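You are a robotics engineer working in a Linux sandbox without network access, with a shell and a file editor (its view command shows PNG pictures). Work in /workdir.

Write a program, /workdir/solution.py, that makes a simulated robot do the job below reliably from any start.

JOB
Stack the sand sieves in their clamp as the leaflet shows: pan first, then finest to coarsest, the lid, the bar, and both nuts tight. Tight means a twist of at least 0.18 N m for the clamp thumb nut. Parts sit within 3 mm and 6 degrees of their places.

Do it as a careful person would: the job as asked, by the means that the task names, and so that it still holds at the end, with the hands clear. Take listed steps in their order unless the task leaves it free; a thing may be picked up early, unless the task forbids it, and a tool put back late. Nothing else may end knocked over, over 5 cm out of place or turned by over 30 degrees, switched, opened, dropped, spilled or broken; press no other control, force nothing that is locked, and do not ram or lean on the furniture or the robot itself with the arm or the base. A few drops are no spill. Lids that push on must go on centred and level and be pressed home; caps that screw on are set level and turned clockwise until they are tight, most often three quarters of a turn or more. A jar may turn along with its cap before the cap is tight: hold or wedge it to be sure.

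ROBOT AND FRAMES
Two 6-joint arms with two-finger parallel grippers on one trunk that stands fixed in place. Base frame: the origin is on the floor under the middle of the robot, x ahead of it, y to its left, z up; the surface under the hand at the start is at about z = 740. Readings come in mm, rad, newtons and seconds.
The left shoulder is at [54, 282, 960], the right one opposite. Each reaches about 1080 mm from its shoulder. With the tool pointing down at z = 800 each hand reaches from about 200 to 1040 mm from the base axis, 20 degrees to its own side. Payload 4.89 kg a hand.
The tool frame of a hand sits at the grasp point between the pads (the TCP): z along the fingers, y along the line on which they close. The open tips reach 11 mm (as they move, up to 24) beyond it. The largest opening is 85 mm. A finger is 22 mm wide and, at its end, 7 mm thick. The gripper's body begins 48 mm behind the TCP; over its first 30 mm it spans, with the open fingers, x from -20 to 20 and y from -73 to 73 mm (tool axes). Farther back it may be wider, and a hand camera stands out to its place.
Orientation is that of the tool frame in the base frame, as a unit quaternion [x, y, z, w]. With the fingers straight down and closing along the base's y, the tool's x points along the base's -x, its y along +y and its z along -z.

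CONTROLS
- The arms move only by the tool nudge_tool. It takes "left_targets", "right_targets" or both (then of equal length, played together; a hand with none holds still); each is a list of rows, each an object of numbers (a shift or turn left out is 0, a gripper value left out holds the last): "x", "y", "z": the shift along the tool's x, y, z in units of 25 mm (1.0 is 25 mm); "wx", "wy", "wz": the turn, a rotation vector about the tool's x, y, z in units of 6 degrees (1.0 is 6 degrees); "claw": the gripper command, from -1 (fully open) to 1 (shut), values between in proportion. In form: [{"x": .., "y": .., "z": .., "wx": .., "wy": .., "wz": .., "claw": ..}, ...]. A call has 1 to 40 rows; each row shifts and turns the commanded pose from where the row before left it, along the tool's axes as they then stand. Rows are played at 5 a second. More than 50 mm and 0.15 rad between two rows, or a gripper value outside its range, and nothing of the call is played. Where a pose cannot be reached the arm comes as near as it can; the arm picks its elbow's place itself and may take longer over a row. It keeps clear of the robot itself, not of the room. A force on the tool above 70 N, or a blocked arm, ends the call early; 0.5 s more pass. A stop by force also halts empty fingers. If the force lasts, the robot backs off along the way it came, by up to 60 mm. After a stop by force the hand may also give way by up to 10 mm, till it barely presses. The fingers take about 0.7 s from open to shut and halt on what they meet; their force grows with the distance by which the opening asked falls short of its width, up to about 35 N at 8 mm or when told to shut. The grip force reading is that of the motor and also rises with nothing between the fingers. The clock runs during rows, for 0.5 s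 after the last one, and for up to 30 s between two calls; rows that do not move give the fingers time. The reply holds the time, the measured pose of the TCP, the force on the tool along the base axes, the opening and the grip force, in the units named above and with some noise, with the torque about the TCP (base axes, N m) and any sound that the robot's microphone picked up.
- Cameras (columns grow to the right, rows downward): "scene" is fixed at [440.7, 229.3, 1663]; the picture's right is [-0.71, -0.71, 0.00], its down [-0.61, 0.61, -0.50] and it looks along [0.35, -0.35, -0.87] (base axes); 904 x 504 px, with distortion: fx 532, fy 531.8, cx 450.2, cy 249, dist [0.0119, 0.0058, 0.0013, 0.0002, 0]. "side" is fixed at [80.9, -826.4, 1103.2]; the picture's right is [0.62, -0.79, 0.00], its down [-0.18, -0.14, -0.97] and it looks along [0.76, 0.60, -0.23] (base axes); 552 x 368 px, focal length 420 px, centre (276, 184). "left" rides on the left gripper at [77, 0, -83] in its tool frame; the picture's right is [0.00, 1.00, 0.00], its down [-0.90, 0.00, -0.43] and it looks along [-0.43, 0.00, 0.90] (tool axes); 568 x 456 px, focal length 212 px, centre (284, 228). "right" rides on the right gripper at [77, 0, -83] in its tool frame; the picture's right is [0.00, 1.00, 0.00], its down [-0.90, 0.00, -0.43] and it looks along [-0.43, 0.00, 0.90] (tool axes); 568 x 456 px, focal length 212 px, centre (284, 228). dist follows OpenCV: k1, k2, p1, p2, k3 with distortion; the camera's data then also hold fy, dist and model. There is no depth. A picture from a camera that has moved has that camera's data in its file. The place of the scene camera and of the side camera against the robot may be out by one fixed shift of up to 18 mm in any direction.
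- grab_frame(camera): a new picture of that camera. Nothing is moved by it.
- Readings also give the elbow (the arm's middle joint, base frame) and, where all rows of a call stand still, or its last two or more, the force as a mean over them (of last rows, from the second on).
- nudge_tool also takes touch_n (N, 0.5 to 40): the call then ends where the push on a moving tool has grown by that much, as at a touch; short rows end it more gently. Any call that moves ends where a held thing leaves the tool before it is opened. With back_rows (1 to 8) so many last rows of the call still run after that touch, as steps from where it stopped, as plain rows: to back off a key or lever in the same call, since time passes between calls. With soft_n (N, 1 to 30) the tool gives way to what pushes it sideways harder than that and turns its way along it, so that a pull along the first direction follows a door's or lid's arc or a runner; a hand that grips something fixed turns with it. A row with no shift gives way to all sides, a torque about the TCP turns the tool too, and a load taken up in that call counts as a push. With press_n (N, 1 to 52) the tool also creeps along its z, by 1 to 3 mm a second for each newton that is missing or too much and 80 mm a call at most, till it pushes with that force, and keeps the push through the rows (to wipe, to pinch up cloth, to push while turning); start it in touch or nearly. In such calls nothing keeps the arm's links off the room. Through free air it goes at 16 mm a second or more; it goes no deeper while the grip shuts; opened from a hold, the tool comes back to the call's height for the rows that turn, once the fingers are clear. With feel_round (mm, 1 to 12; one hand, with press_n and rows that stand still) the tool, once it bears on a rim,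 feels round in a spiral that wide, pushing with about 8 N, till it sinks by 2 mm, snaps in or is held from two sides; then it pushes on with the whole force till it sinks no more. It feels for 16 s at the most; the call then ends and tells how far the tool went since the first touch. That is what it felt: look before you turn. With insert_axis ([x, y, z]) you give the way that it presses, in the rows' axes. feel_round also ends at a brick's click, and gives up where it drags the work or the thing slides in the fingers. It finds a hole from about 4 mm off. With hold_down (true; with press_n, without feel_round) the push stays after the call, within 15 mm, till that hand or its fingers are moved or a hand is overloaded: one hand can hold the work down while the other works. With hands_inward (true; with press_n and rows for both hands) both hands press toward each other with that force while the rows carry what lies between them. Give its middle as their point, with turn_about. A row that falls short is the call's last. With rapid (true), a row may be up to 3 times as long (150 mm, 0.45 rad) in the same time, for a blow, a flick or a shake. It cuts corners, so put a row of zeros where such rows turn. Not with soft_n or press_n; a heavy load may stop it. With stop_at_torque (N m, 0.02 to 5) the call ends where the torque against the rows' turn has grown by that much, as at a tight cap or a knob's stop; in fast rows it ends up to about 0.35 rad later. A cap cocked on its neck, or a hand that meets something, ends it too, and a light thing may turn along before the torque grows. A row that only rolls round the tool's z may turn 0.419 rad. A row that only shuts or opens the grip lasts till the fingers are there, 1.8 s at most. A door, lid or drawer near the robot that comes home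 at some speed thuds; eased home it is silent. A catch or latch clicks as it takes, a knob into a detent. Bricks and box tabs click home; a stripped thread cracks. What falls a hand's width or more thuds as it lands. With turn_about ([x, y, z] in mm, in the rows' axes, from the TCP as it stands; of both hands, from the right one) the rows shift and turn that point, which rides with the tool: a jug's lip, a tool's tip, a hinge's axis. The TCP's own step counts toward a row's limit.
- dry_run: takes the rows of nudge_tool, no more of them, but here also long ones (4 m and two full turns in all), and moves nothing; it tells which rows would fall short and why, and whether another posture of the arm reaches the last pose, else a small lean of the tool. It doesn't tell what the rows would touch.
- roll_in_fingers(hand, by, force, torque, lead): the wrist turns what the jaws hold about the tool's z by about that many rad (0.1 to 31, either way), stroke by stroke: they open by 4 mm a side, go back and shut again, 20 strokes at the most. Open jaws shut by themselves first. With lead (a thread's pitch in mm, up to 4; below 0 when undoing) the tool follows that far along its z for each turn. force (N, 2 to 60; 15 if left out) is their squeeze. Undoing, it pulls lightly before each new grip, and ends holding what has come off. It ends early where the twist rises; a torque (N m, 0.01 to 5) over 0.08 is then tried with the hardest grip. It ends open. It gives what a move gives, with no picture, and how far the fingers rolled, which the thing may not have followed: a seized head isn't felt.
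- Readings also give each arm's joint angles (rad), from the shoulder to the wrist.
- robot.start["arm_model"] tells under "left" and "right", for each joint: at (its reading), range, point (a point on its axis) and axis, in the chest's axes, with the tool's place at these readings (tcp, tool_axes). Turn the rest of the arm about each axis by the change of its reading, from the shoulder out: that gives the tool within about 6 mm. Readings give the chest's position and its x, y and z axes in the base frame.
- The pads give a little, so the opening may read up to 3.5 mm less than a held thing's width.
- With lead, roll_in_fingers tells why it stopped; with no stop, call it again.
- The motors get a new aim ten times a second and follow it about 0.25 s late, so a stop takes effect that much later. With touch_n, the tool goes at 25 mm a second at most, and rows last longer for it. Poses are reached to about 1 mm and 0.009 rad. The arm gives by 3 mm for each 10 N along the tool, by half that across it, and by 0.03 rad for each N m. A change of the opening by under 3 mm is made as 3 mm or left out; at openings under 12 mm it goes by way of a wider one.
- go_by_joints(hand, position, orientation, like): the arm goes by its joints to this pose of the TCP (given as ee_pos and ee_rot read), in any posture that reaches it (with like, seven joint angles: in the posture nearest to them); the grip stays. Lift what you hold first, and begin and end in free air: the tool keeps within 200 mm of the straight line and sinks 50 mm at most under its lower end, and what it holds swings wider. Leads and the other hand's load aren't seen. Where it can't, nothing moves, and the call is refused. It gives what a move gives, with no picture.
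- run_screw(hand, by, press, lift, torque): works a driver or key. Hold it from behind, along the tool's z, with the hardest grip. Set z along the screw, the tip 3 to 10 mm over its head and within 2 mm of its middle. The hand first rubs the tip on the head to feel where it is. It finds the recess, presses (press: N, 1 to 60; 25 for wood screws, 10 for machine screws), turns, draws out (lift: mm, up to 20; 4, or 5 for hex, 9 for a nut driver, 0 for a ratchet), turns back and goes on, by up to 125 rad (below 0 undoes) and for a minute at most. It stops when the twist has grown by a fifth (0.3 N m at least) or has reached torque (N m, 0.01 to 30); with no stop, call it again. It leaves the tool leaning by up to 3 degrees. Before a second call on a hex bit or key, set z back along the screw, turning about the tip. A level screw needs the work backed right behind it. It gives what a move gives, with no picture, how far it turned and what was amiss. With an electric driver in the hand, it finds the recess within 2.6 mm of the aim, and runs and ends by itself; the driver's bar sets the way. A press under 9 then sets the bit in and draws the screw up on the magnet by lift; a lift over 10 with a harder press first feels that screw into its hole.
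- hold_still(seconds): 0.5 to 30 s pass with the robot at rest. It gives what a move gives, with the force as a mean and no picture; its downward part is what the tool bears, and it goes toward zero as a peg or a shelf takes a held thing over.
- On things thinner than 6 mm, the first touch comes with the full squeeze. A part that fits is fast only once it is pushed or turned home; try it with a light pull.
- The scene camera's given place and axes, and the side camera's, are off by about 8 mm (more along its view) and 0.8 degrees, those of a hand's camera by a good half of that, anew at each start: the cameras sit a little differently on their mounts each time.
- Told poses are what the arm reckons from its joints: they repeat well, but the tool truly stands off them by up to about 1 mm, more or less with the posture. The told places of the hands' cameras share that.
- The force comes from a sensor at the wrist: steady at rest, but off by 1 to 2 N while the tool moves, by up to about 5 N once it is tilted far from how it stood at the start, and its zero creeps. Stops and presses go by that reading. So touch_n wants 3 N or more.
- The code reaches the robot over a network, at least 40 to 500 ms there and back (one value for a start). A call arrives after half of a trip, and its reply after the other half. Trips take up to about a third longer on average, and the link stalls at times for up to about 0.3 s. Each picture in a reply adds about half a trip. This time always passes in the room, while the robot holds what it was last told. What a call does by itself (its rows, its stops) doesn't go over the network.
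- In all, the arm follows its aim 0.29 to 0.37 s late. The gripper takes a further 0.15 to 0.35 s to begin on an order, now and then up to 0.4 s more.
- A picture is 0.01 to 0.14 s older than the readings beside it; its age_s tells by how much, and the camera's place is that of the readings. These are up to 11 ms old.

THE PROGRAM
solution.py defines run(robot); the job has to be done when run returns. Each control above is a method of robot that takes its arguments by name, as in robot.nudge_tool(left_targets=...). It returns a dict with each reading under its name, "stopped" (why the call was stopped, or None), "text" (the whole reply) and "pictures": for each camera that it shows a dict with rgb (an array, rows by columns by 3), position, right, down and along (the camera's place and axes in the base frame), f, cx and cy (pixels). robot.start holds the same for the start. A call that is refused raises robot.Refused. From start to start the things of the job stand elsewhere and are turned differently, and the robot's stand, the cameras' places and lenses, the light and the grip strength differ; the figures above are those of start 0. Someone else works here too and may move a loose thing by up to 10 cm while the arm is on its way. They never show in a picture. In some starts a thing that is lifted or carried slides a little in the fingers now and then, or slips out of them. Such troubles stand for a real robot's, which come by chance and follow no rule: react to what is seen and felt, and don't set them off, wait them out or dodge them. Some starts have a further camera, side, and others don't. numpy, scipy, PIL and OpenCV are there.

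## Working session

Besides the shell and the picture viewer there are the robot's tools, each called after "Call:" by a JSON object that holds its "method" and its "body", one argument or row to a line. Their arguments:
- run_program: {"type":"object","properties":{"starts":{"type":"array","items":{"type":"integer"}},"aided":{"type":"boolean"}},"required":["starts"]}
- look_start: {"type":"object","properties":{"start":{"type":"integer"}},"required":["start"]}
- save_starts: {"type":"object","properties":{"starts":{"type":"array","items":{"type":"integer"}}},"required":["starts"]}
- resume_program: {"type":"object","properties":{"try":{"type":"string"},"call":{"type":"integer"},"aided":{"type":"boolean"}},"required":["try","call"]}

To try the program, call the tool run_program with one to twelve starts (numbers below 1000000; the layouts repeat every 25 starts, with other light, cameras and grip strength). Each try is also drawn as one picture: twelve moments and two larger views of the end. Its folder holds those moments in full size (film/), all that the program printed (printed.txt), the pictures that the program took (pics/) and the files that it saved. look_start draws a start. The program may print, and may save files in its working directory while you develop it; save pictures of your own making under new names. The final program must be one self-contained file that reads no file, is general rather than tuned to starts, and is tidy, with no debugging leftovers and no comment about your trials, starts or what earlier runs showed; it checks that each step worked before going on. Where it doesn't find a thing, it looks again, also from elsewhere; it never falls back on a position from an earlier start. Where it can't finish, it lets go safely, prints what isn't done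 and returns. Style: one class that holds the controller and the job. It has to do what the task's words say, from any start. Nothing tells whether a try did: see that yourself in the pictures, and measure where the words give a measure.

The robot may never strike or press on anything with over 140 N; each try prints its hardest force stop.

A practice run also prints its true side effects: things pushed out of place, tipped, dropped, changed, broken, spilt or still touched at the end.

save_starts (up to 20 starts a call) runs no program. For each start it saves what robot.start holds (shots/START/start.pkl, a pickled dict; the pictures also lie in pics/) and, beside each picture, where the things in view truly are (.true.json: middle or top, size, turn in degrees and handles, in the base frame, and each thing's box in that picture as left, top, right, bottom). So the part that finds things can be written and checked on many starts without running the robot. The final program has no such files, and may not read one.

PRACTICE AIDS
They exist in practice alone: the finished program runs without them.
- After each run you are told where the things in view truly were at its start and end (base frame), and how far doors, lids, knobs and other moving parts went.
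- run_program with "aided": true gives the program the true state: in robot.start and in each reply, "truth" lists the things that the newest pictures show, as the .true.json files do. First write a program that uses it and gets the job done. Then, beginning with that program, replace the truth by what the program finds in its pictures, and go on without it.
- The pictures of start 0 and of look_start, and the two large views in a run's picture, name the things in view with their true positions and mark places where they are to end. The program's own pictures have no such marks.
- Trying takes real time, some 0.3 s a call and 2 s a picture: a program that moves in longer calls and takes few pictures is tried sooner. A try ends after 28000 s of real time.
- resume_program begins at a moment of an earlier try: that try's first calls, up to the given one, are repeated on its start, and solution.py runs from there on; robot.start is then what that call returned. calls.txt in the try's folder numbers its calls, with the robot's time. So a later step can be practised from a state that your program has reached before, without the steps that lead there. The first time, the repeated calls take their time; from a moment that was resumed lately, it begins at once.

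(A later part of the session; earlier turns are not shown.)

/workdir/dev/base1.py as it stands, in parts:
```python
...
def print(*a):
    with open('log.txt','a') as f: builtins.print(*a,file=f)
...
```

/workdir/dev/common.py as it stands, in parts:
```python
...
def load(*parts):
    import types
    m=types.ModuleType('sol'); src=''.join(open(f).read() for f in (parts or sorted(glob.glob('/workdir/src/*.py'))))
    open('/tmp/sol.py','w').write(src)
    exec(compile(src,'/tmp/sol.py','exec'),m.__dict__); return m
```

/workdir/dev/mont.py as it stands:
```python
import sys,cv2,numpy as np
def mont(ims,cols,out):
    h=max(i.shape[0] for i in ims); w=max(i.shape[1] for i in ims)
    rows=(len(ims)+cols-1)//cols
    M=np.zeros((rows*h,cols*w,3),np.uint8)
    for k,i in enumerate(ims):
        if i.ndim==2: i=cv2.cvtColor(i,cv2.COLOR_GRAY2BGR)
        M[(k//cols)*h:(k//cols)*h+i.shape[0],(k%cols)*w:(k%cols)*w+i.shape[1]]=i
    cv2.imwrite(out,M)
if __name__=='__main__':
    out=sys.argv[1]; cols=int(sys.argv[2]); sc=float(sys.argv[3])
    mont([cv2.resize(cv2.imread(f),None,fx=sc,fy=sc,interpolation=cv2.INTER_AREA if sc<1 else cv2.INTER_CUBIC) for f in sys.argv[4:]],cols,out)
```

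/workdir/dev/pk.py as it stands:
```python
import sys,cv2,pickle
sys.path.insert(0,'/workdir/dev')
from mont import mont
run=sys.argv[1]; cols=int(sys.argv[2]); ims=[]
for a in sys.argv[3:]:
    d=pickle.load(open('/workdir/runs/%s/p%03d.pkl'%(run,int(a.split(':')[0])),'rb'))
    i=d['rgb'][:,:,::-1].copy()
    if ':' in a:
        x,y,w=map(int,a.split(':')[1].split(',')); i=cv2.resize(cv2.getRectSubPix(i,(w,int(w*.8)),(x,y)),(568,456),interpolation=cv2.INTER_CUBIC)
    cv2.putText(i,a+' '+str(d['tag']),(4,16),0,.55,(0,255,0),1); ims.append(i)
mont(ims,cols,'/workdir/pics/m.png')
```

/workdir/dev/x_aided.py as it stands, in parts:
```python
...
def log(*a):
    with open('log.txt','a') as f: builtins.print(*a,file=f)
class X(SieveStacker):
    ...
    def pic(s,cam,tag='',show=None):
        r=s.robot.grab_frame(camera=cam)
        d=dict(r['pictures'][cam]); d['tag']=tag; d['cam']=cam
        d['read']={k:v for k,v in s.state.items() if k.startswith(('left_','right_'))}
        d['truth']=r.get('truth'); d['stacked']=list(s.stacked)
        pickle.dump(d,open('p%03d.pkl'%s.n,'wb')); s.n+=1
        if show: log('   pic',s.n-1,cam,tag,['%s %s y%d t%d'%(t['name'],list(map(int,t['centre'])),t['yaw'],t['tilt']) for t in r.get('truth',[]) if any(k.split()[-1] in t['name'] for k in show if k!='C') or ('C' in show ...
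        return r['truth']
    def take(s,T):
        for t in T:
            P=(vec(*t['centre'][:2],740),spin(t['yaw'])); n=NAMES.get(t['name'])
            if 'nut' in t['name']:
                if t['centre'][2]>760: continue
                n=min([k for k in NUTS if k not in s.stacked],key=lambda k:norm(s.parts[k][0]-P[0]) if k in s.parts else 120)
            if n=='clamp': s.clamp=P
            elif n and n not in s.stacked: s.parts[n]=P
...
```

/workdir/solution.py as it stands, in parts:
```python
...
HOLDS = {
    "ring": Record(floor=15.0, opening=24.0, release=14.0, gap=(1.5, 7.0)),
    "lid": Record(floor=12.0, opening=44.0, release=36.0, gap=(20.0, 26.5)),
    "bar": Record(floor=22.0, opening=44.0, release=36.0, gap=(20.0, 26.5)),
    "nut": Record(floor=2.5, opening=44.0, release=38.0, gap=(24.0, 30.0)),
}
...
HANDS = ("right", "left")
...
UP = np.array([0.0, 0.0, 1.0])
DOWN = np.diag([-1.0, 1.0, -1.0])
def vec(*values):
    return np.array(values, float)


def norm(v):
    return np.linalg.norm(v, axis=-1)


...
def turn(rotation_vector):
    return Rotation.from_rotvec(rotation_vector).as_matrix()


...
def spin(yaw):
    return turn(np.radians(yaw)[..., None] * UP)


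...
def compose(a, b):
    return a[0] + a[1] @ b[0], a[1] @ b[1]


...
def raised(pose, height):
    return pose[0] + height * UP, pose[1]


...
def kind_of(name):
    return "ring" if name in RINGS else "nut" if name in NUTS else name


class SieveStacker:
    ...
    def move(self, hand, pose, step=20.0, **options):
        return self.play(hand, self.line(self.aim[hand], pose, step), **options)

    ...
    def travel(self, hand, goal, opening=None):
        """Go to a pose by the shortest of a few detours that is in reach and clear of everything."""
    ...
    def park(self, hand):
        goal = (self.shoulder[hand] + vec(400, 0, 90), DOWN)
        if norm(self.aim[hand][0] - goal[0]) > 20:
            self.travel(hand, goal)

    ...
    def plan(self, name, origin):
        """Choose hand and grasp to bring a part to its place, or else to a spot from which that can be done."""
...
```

View /workdir/pics/m.png

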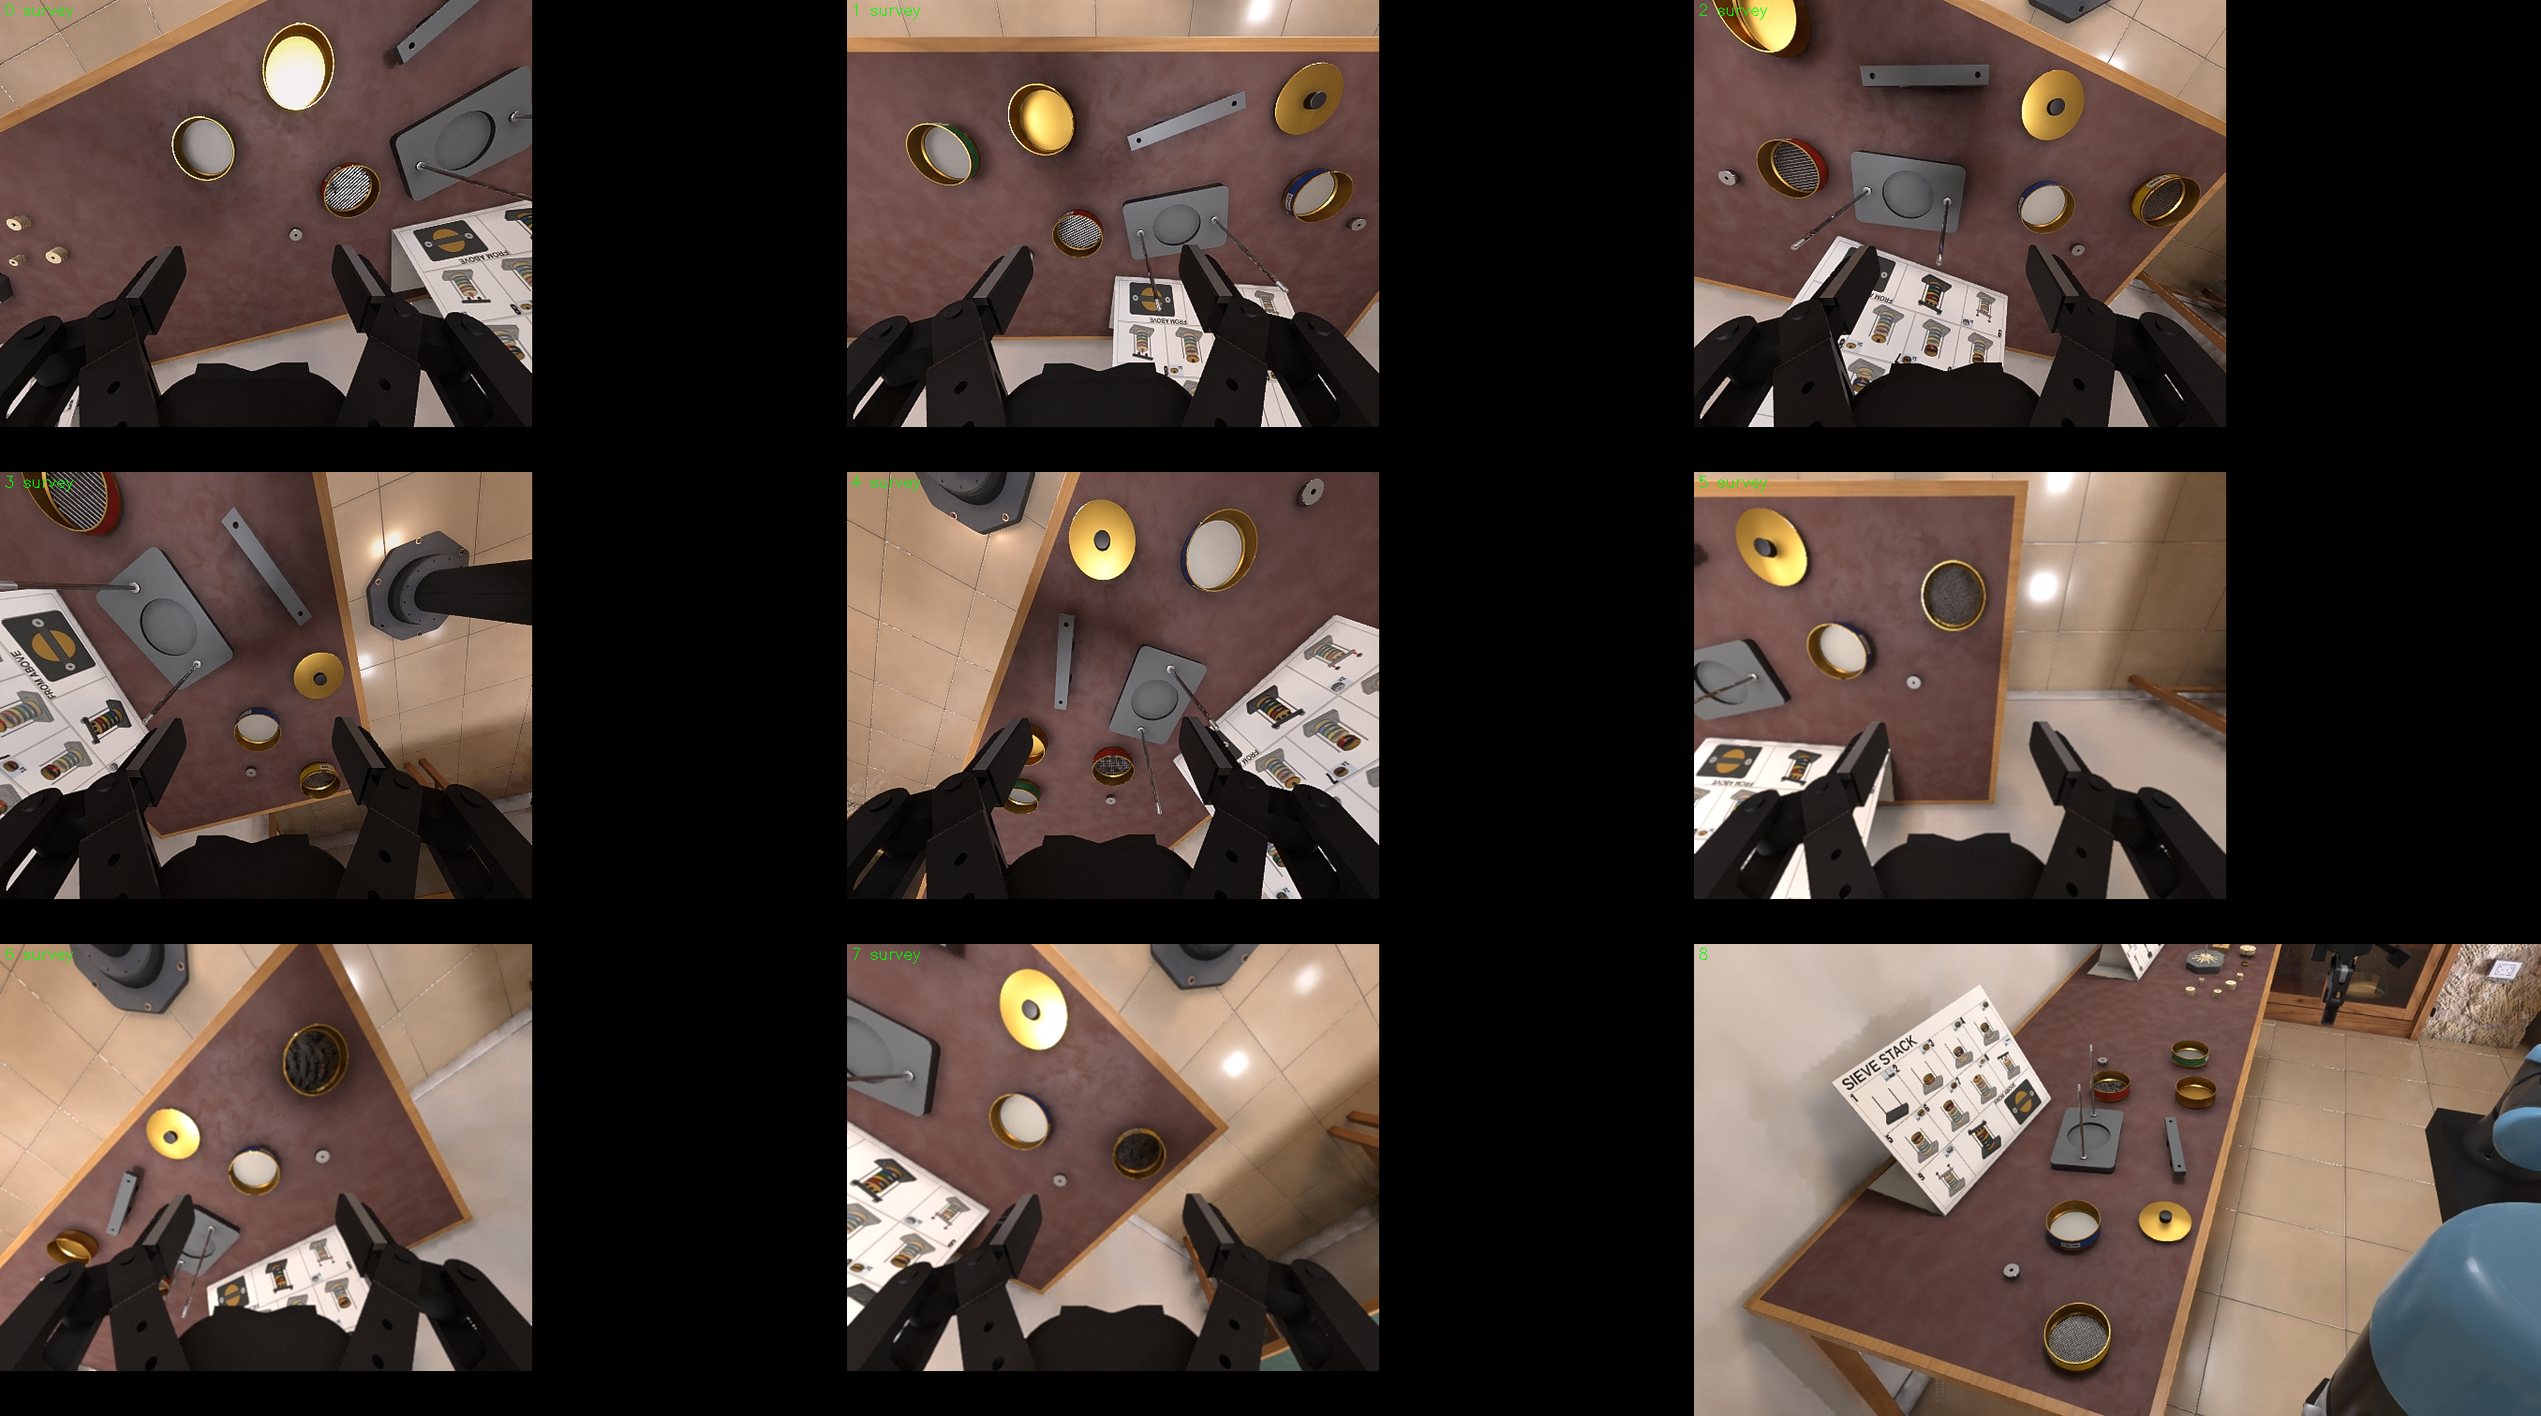

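```bash
cd /workdir && python3 dev/pk.py 016_start4 4 41 42 44 45 46 48 60 62 65 68 74 75
```

```text
(no output)
```

View /workdir/pics/m.png

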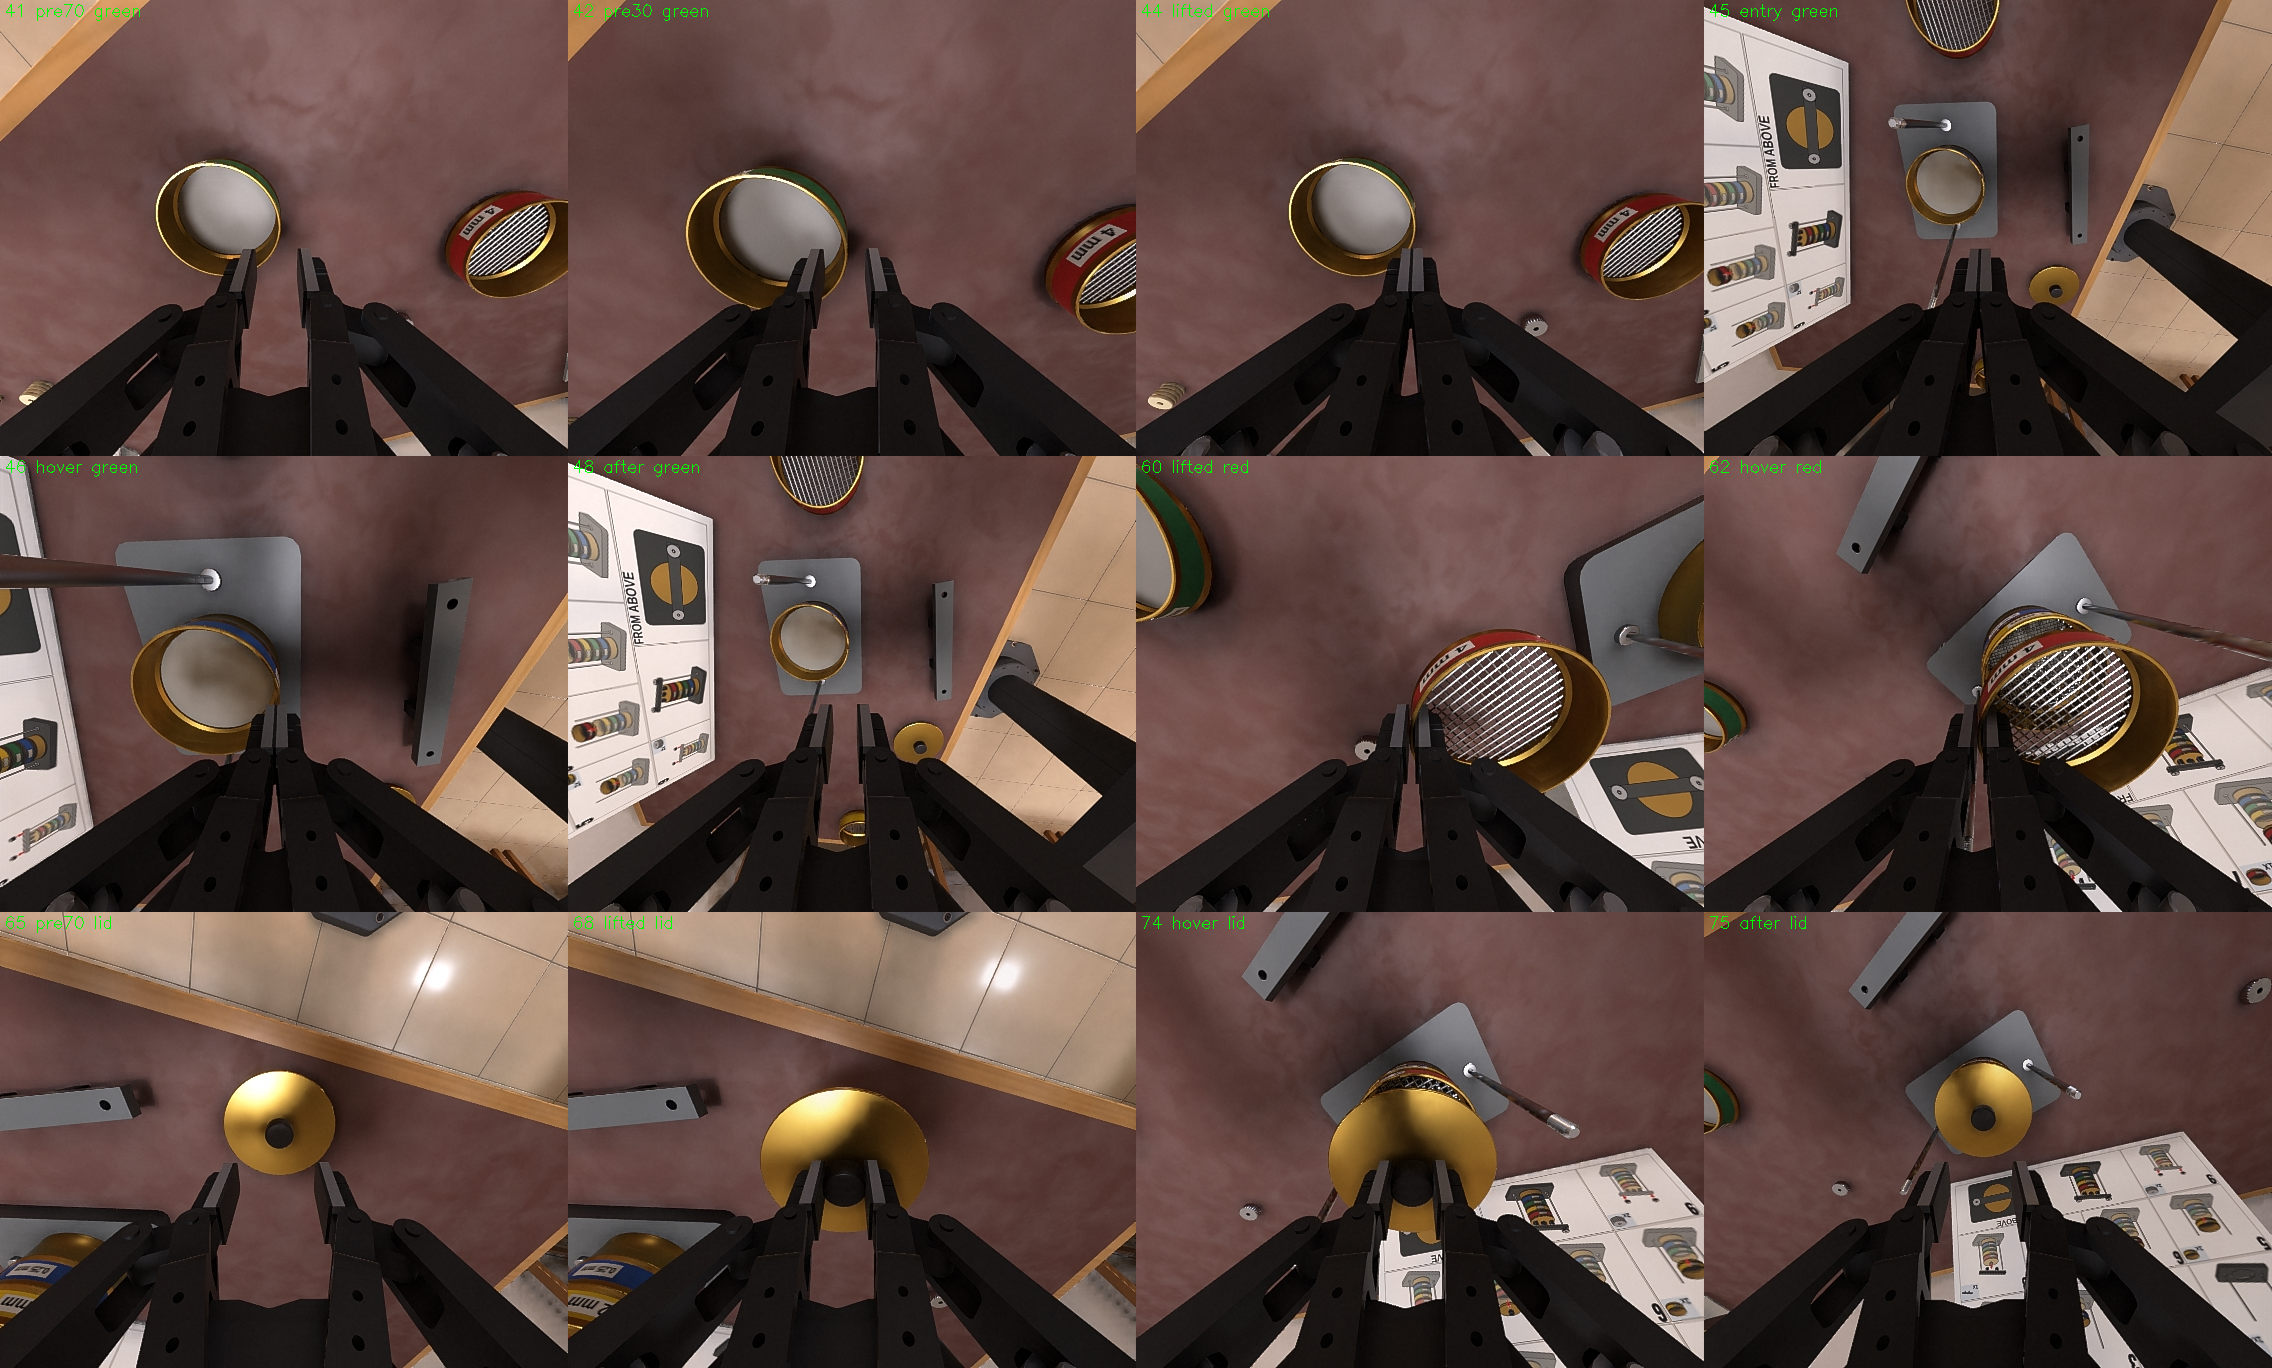

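```bash
cd /workdir && python3 dev/pk.py 016_start4 4 42:200,235,200 60:380,250,220 68:280,240,200 48:240,175,200 77 79 92 93 95:284,230,140 97:284,260,120 98:284,250,160 100:284,230,240
```

```text
(no output)
```

View /workdir/pics/m.png

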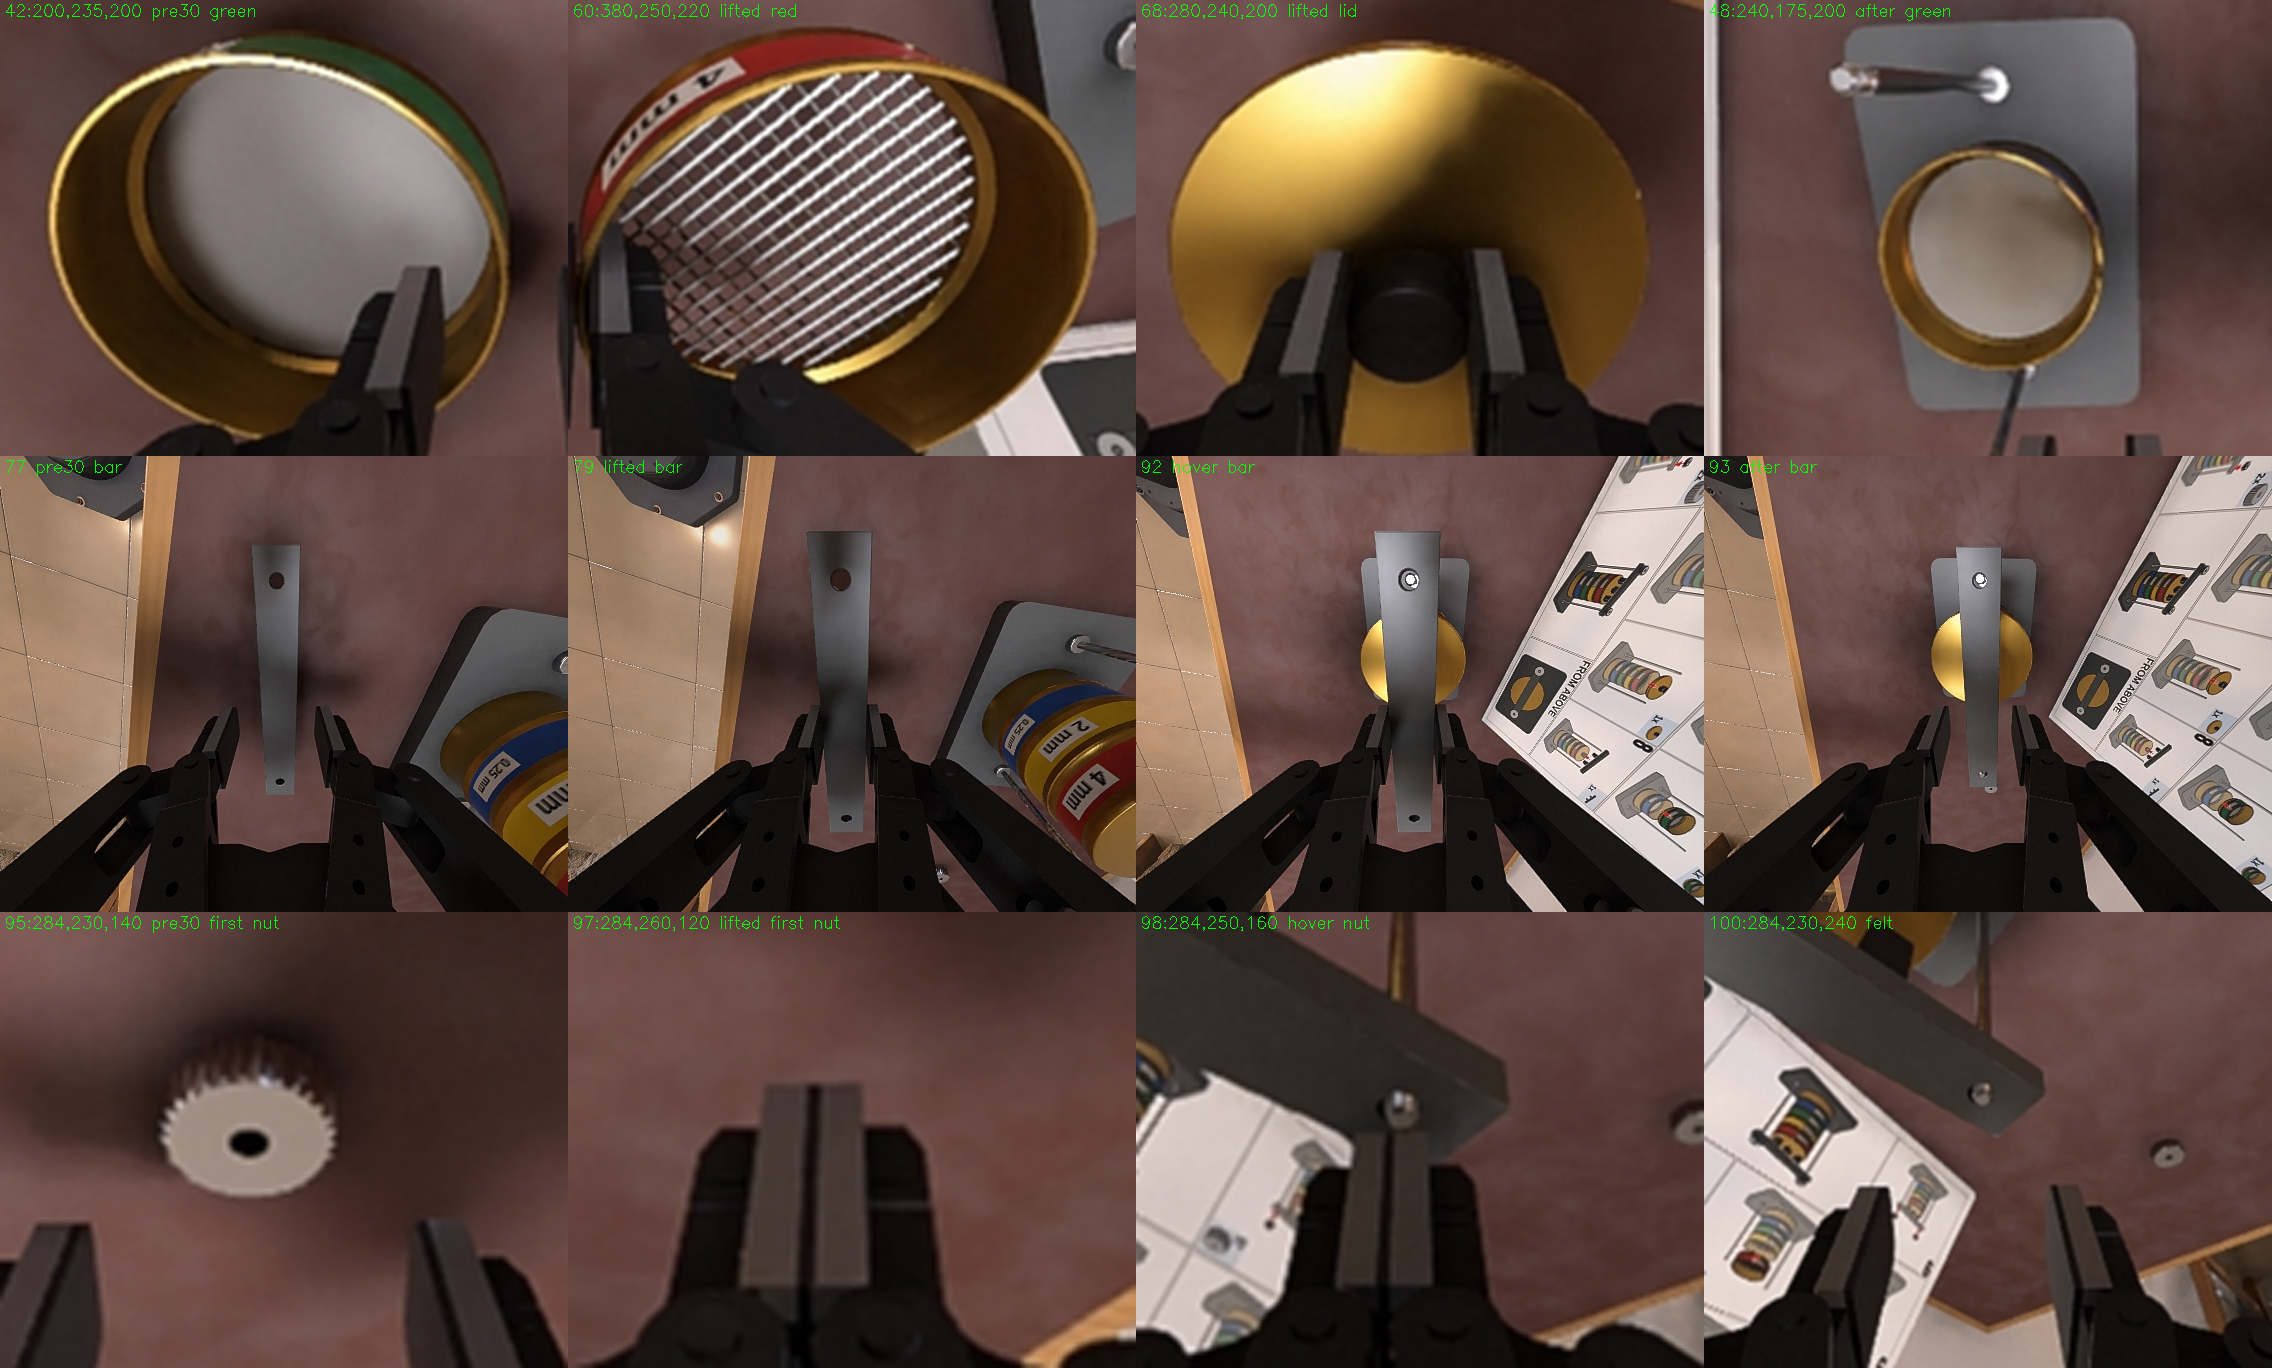

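```bash
cd /workdir && python3 -c "
import pickle,glob,numpy as np
for s in list(range(20))+list(range(25,45)):
    d=pickle.load(open('shots/%d/start.pkl'%s,'rb'))
    P=d['pictures']
    print(s,d['left_ee_pos'],d['right_ee_pos'],[(k,P[k]['rgb'].shape[:2],round(P[k]['f']),'D' if 'dist' in P[k] else '') for k in ('left','right')], d['chest position'])
print(P['left'].keys(),d.keys())
" | cut -c1-230 | awk 'NR<=14 || NR>=39'; python3 -c "
import pickle,glob,numpy as np
A=[]
for s in list(range(20))+list(range(25,45)):
    d=pickle.load(open('/workdir/shots/%d/start.pkl'%s,'rb')); P=d['pictures']
    A.append(d['left_ee_pos']+d['right_ee_pos']+[P['left']['f'],P['right']['f'],'dist' in P['left'],'dist' in P['right'],*P['left']['rgb'].shape[:2],P['left']['cx'],P['left']['cy']])
A=np.array(A,float);print(A.min(0),A.max(0))
"
```

```text
0 [666.1, 258.0, 995.6] [625.4, -382.8, 1059.2] [('left', (456, 568), 212, ''), ('right', (456, 568), 212, '')] [0.0, 0.1, 960.1]
1 [612.1, 433.6, 1060.5] [545.1, -131.3, 1038.3] [('left', (456, 568), 212, ''), ('right', (456, 568), 212, '')] [-0.0, 0.0, 960.0]
2 [669.0, 307.5, 1008.6] [527.1, -190.7, 986.2] [('left', (456, 568), 212, ''), ('right', (456, 568), 212, '')] [0.0, -0.0, 960.0]
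3 [675.8, 314.4, 1081.3] [580.4, -208.7, 1015.4] [('left', (456, 568), 212, ''), ('right', (456, 568), 212, '')] [0.2, -0.1, 959.9]
4 [540.7, 148.4, 1069.9] [546.2, -310.7, 1053.4] [('left', (456, 568), 212, ''), ('right', (456, 568), 212, '')] [-0.1, 0.2, 960.1]
5 [629.9, 344.6, 1038.5] [612.3, -233.0, 1062.2] [('left', (456, 568), 212, ''), ('right', (456, 568), 212, '')] [-0.1, -0.1, 960.0]
6 [585.9, 214.3, 1024.3] [577.8, -285.6, 1004.6] [('left', (456, 568), 212, ''), ('right', (456, 568), 212, '')] [0.1, 0.1, 959.8]
7 [677.0, 252.4, 1027.9] [697.3, -310.5, 1015.6] [('left', (456, 568), 212, ''), ('right', (456, 568), 212, '')] [-0.0, -0.1, 960.1]
8 [626.9, 307.5, 1009.0] [592.5, -212.4, 981.5] [('left', (456, 568), 212, ''), ('right', (456, 568), 212, '')] [0.0, 0.2, 960.1]
9 [612.9, 226.2, 1012.2] [621.6, -220.6, 1059.9] [('left', (456, 568), 212, ''), ('right', (456, 568), 212, '')] [-0.2, -0.2, 960.0]
10 [658.4, 258.2, 1090.9] [402.7, -620.0, 1002.2] [('left', (456, 568), 212, ''), ('right', (456, 568), 212, '')] [-0.0, 0.0, 959.9]
11 [511.1, 230.4, 1017.1] [535.7, -166.6, 1059.0] [('left', (456, 568), 212, ''), ('right', (456, 568), 212, '')] [0.1, -0.0, 960.1]
12 [539.1, 151.8, 1013.2] [626.9, -291.1, 1089.1] [('left', (456, 568), 212, ''), ('right', (456, 568), 212, '')] [0.0, 0.0, 960.0]
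13 [592.1, 221.7, 1084.1] [515.3, -220.1, 1075.3] [('left', (456, 568), 212, ''), ('right', (456, 568), 212, '')] [-0.2, 0.1, 960.0]
43 [554.5, 81.8, 1077.0] [624.3, -355.3, 988.8] [('left', (456, 568), 212, ''), ('right', (456, 568), 212, '')] [-0.0, -0.2, 960.0]
44 [580.9, 140.2, 1085.8] [506.9, -239.4, 1070.3] [('left', (456, 568), 212, ''), ('right', (456, 568), 212, '')] [-0.0, -0.2, 959.9]
dict_keys(['position', 'right', 'down', 'along', 'f', 'cx', 'cy', 'age_s', 'rgb']) dict_keys(['stopped', 'text', 't', 'left_ee_pos', 'left_ee_rot', 'left_ft_force', 'left_ft_torque', 'left_finger_gap', 'left_grip_force', 'left_joi
[ 511.1   81.8  983.3  402.7 -620.   981.5  212.2  212.2    0.     0.
  456.   568.   284.   228. ] [ 701.7  433.6 1091.9  698.  -131.3 1091.3  212.2  212.2    0.     0.
  456.   568.   284.   228. ]
```

```bash
cd /workdir && cat > dev/collect.py <<'E'

SURVEY=[(740,420,0,0),(850,420,25,20),(860,200,-15,20),(740,220,70,0),(760,60,-70,0),(760,-30,0,0)]
def run(robot):
    s=X(robot)
    for h in HANDS:
        s.move(h,(vec(*s.aim[h][0][:2],1050),DOWN),40); s.park(h)
    for h in HANDS:
        sg=-1 if h=='right' else 1
        for x,y,yaw,lean in SURVEY:
            r=s.move(h,(vec(x,-200+sg*y,1040),spin(sg*yaw)@turn(vec(0,-np.radians(lean),0))@DOWN),40,opening=85)
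            if r: log('survey',x,y,r)
            s.take(s.pic(h,'survey'))
        s.park(h)
    s.take(s.pic('scene'))
    s.edge=min(p[0][0]-(51 if kind_of(n) in('ring','lid') else 14) for n,p in s.parts.items())
    for name in list(s.parts):
        kind=kind_of(name); H=HOLDS[kind]
        if name in('green','blue','red') and np.random.rand()<.5: continue
        p=s.plan(name,s.clamp[0]+(100 if kind=='ring' else 190)*UP)
        if p is None: log('noplan',name); continue
        h=p.hand; s.park([k for k in HANDS if k!=h][0])
        g=compose((s.parts[name][0],spin(p.pick_yaw)),p.grasp)
        r=s.travel(h,raised(g,70),H.opening)
        if r: log(name,r); continue
        old=s.parts[name][0]
        s.take(s.pic(h,'pre70 '+name))
        if norm(s.parts[name][0]-old)>2: log('MOVED',name,old,s.parts[name][0]); continue
        s.move(h,raised(g,35)); s.take(s.pic(h,'pre30 '+name)); s.move(h,raised(g,70))
        if norm(s.parts[name][0]-old)>2: log('MOVED2',name,old,s.parts[name][0])
    for h in HANDS:
        s.park([k for k in HANDS if k!=h][0])
        for yaw in (-50,40):
            if not s.travel(h,(vec(*s.clamp[0][:2],985)-spin(yaw)[:,0]*20,spin(yaw)@DOWN),30): s.pic(h,'clamp')
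E
cat src/*.py dev/x_aided.py dev/collect.py > solution.py
```

```text
(no output)
```

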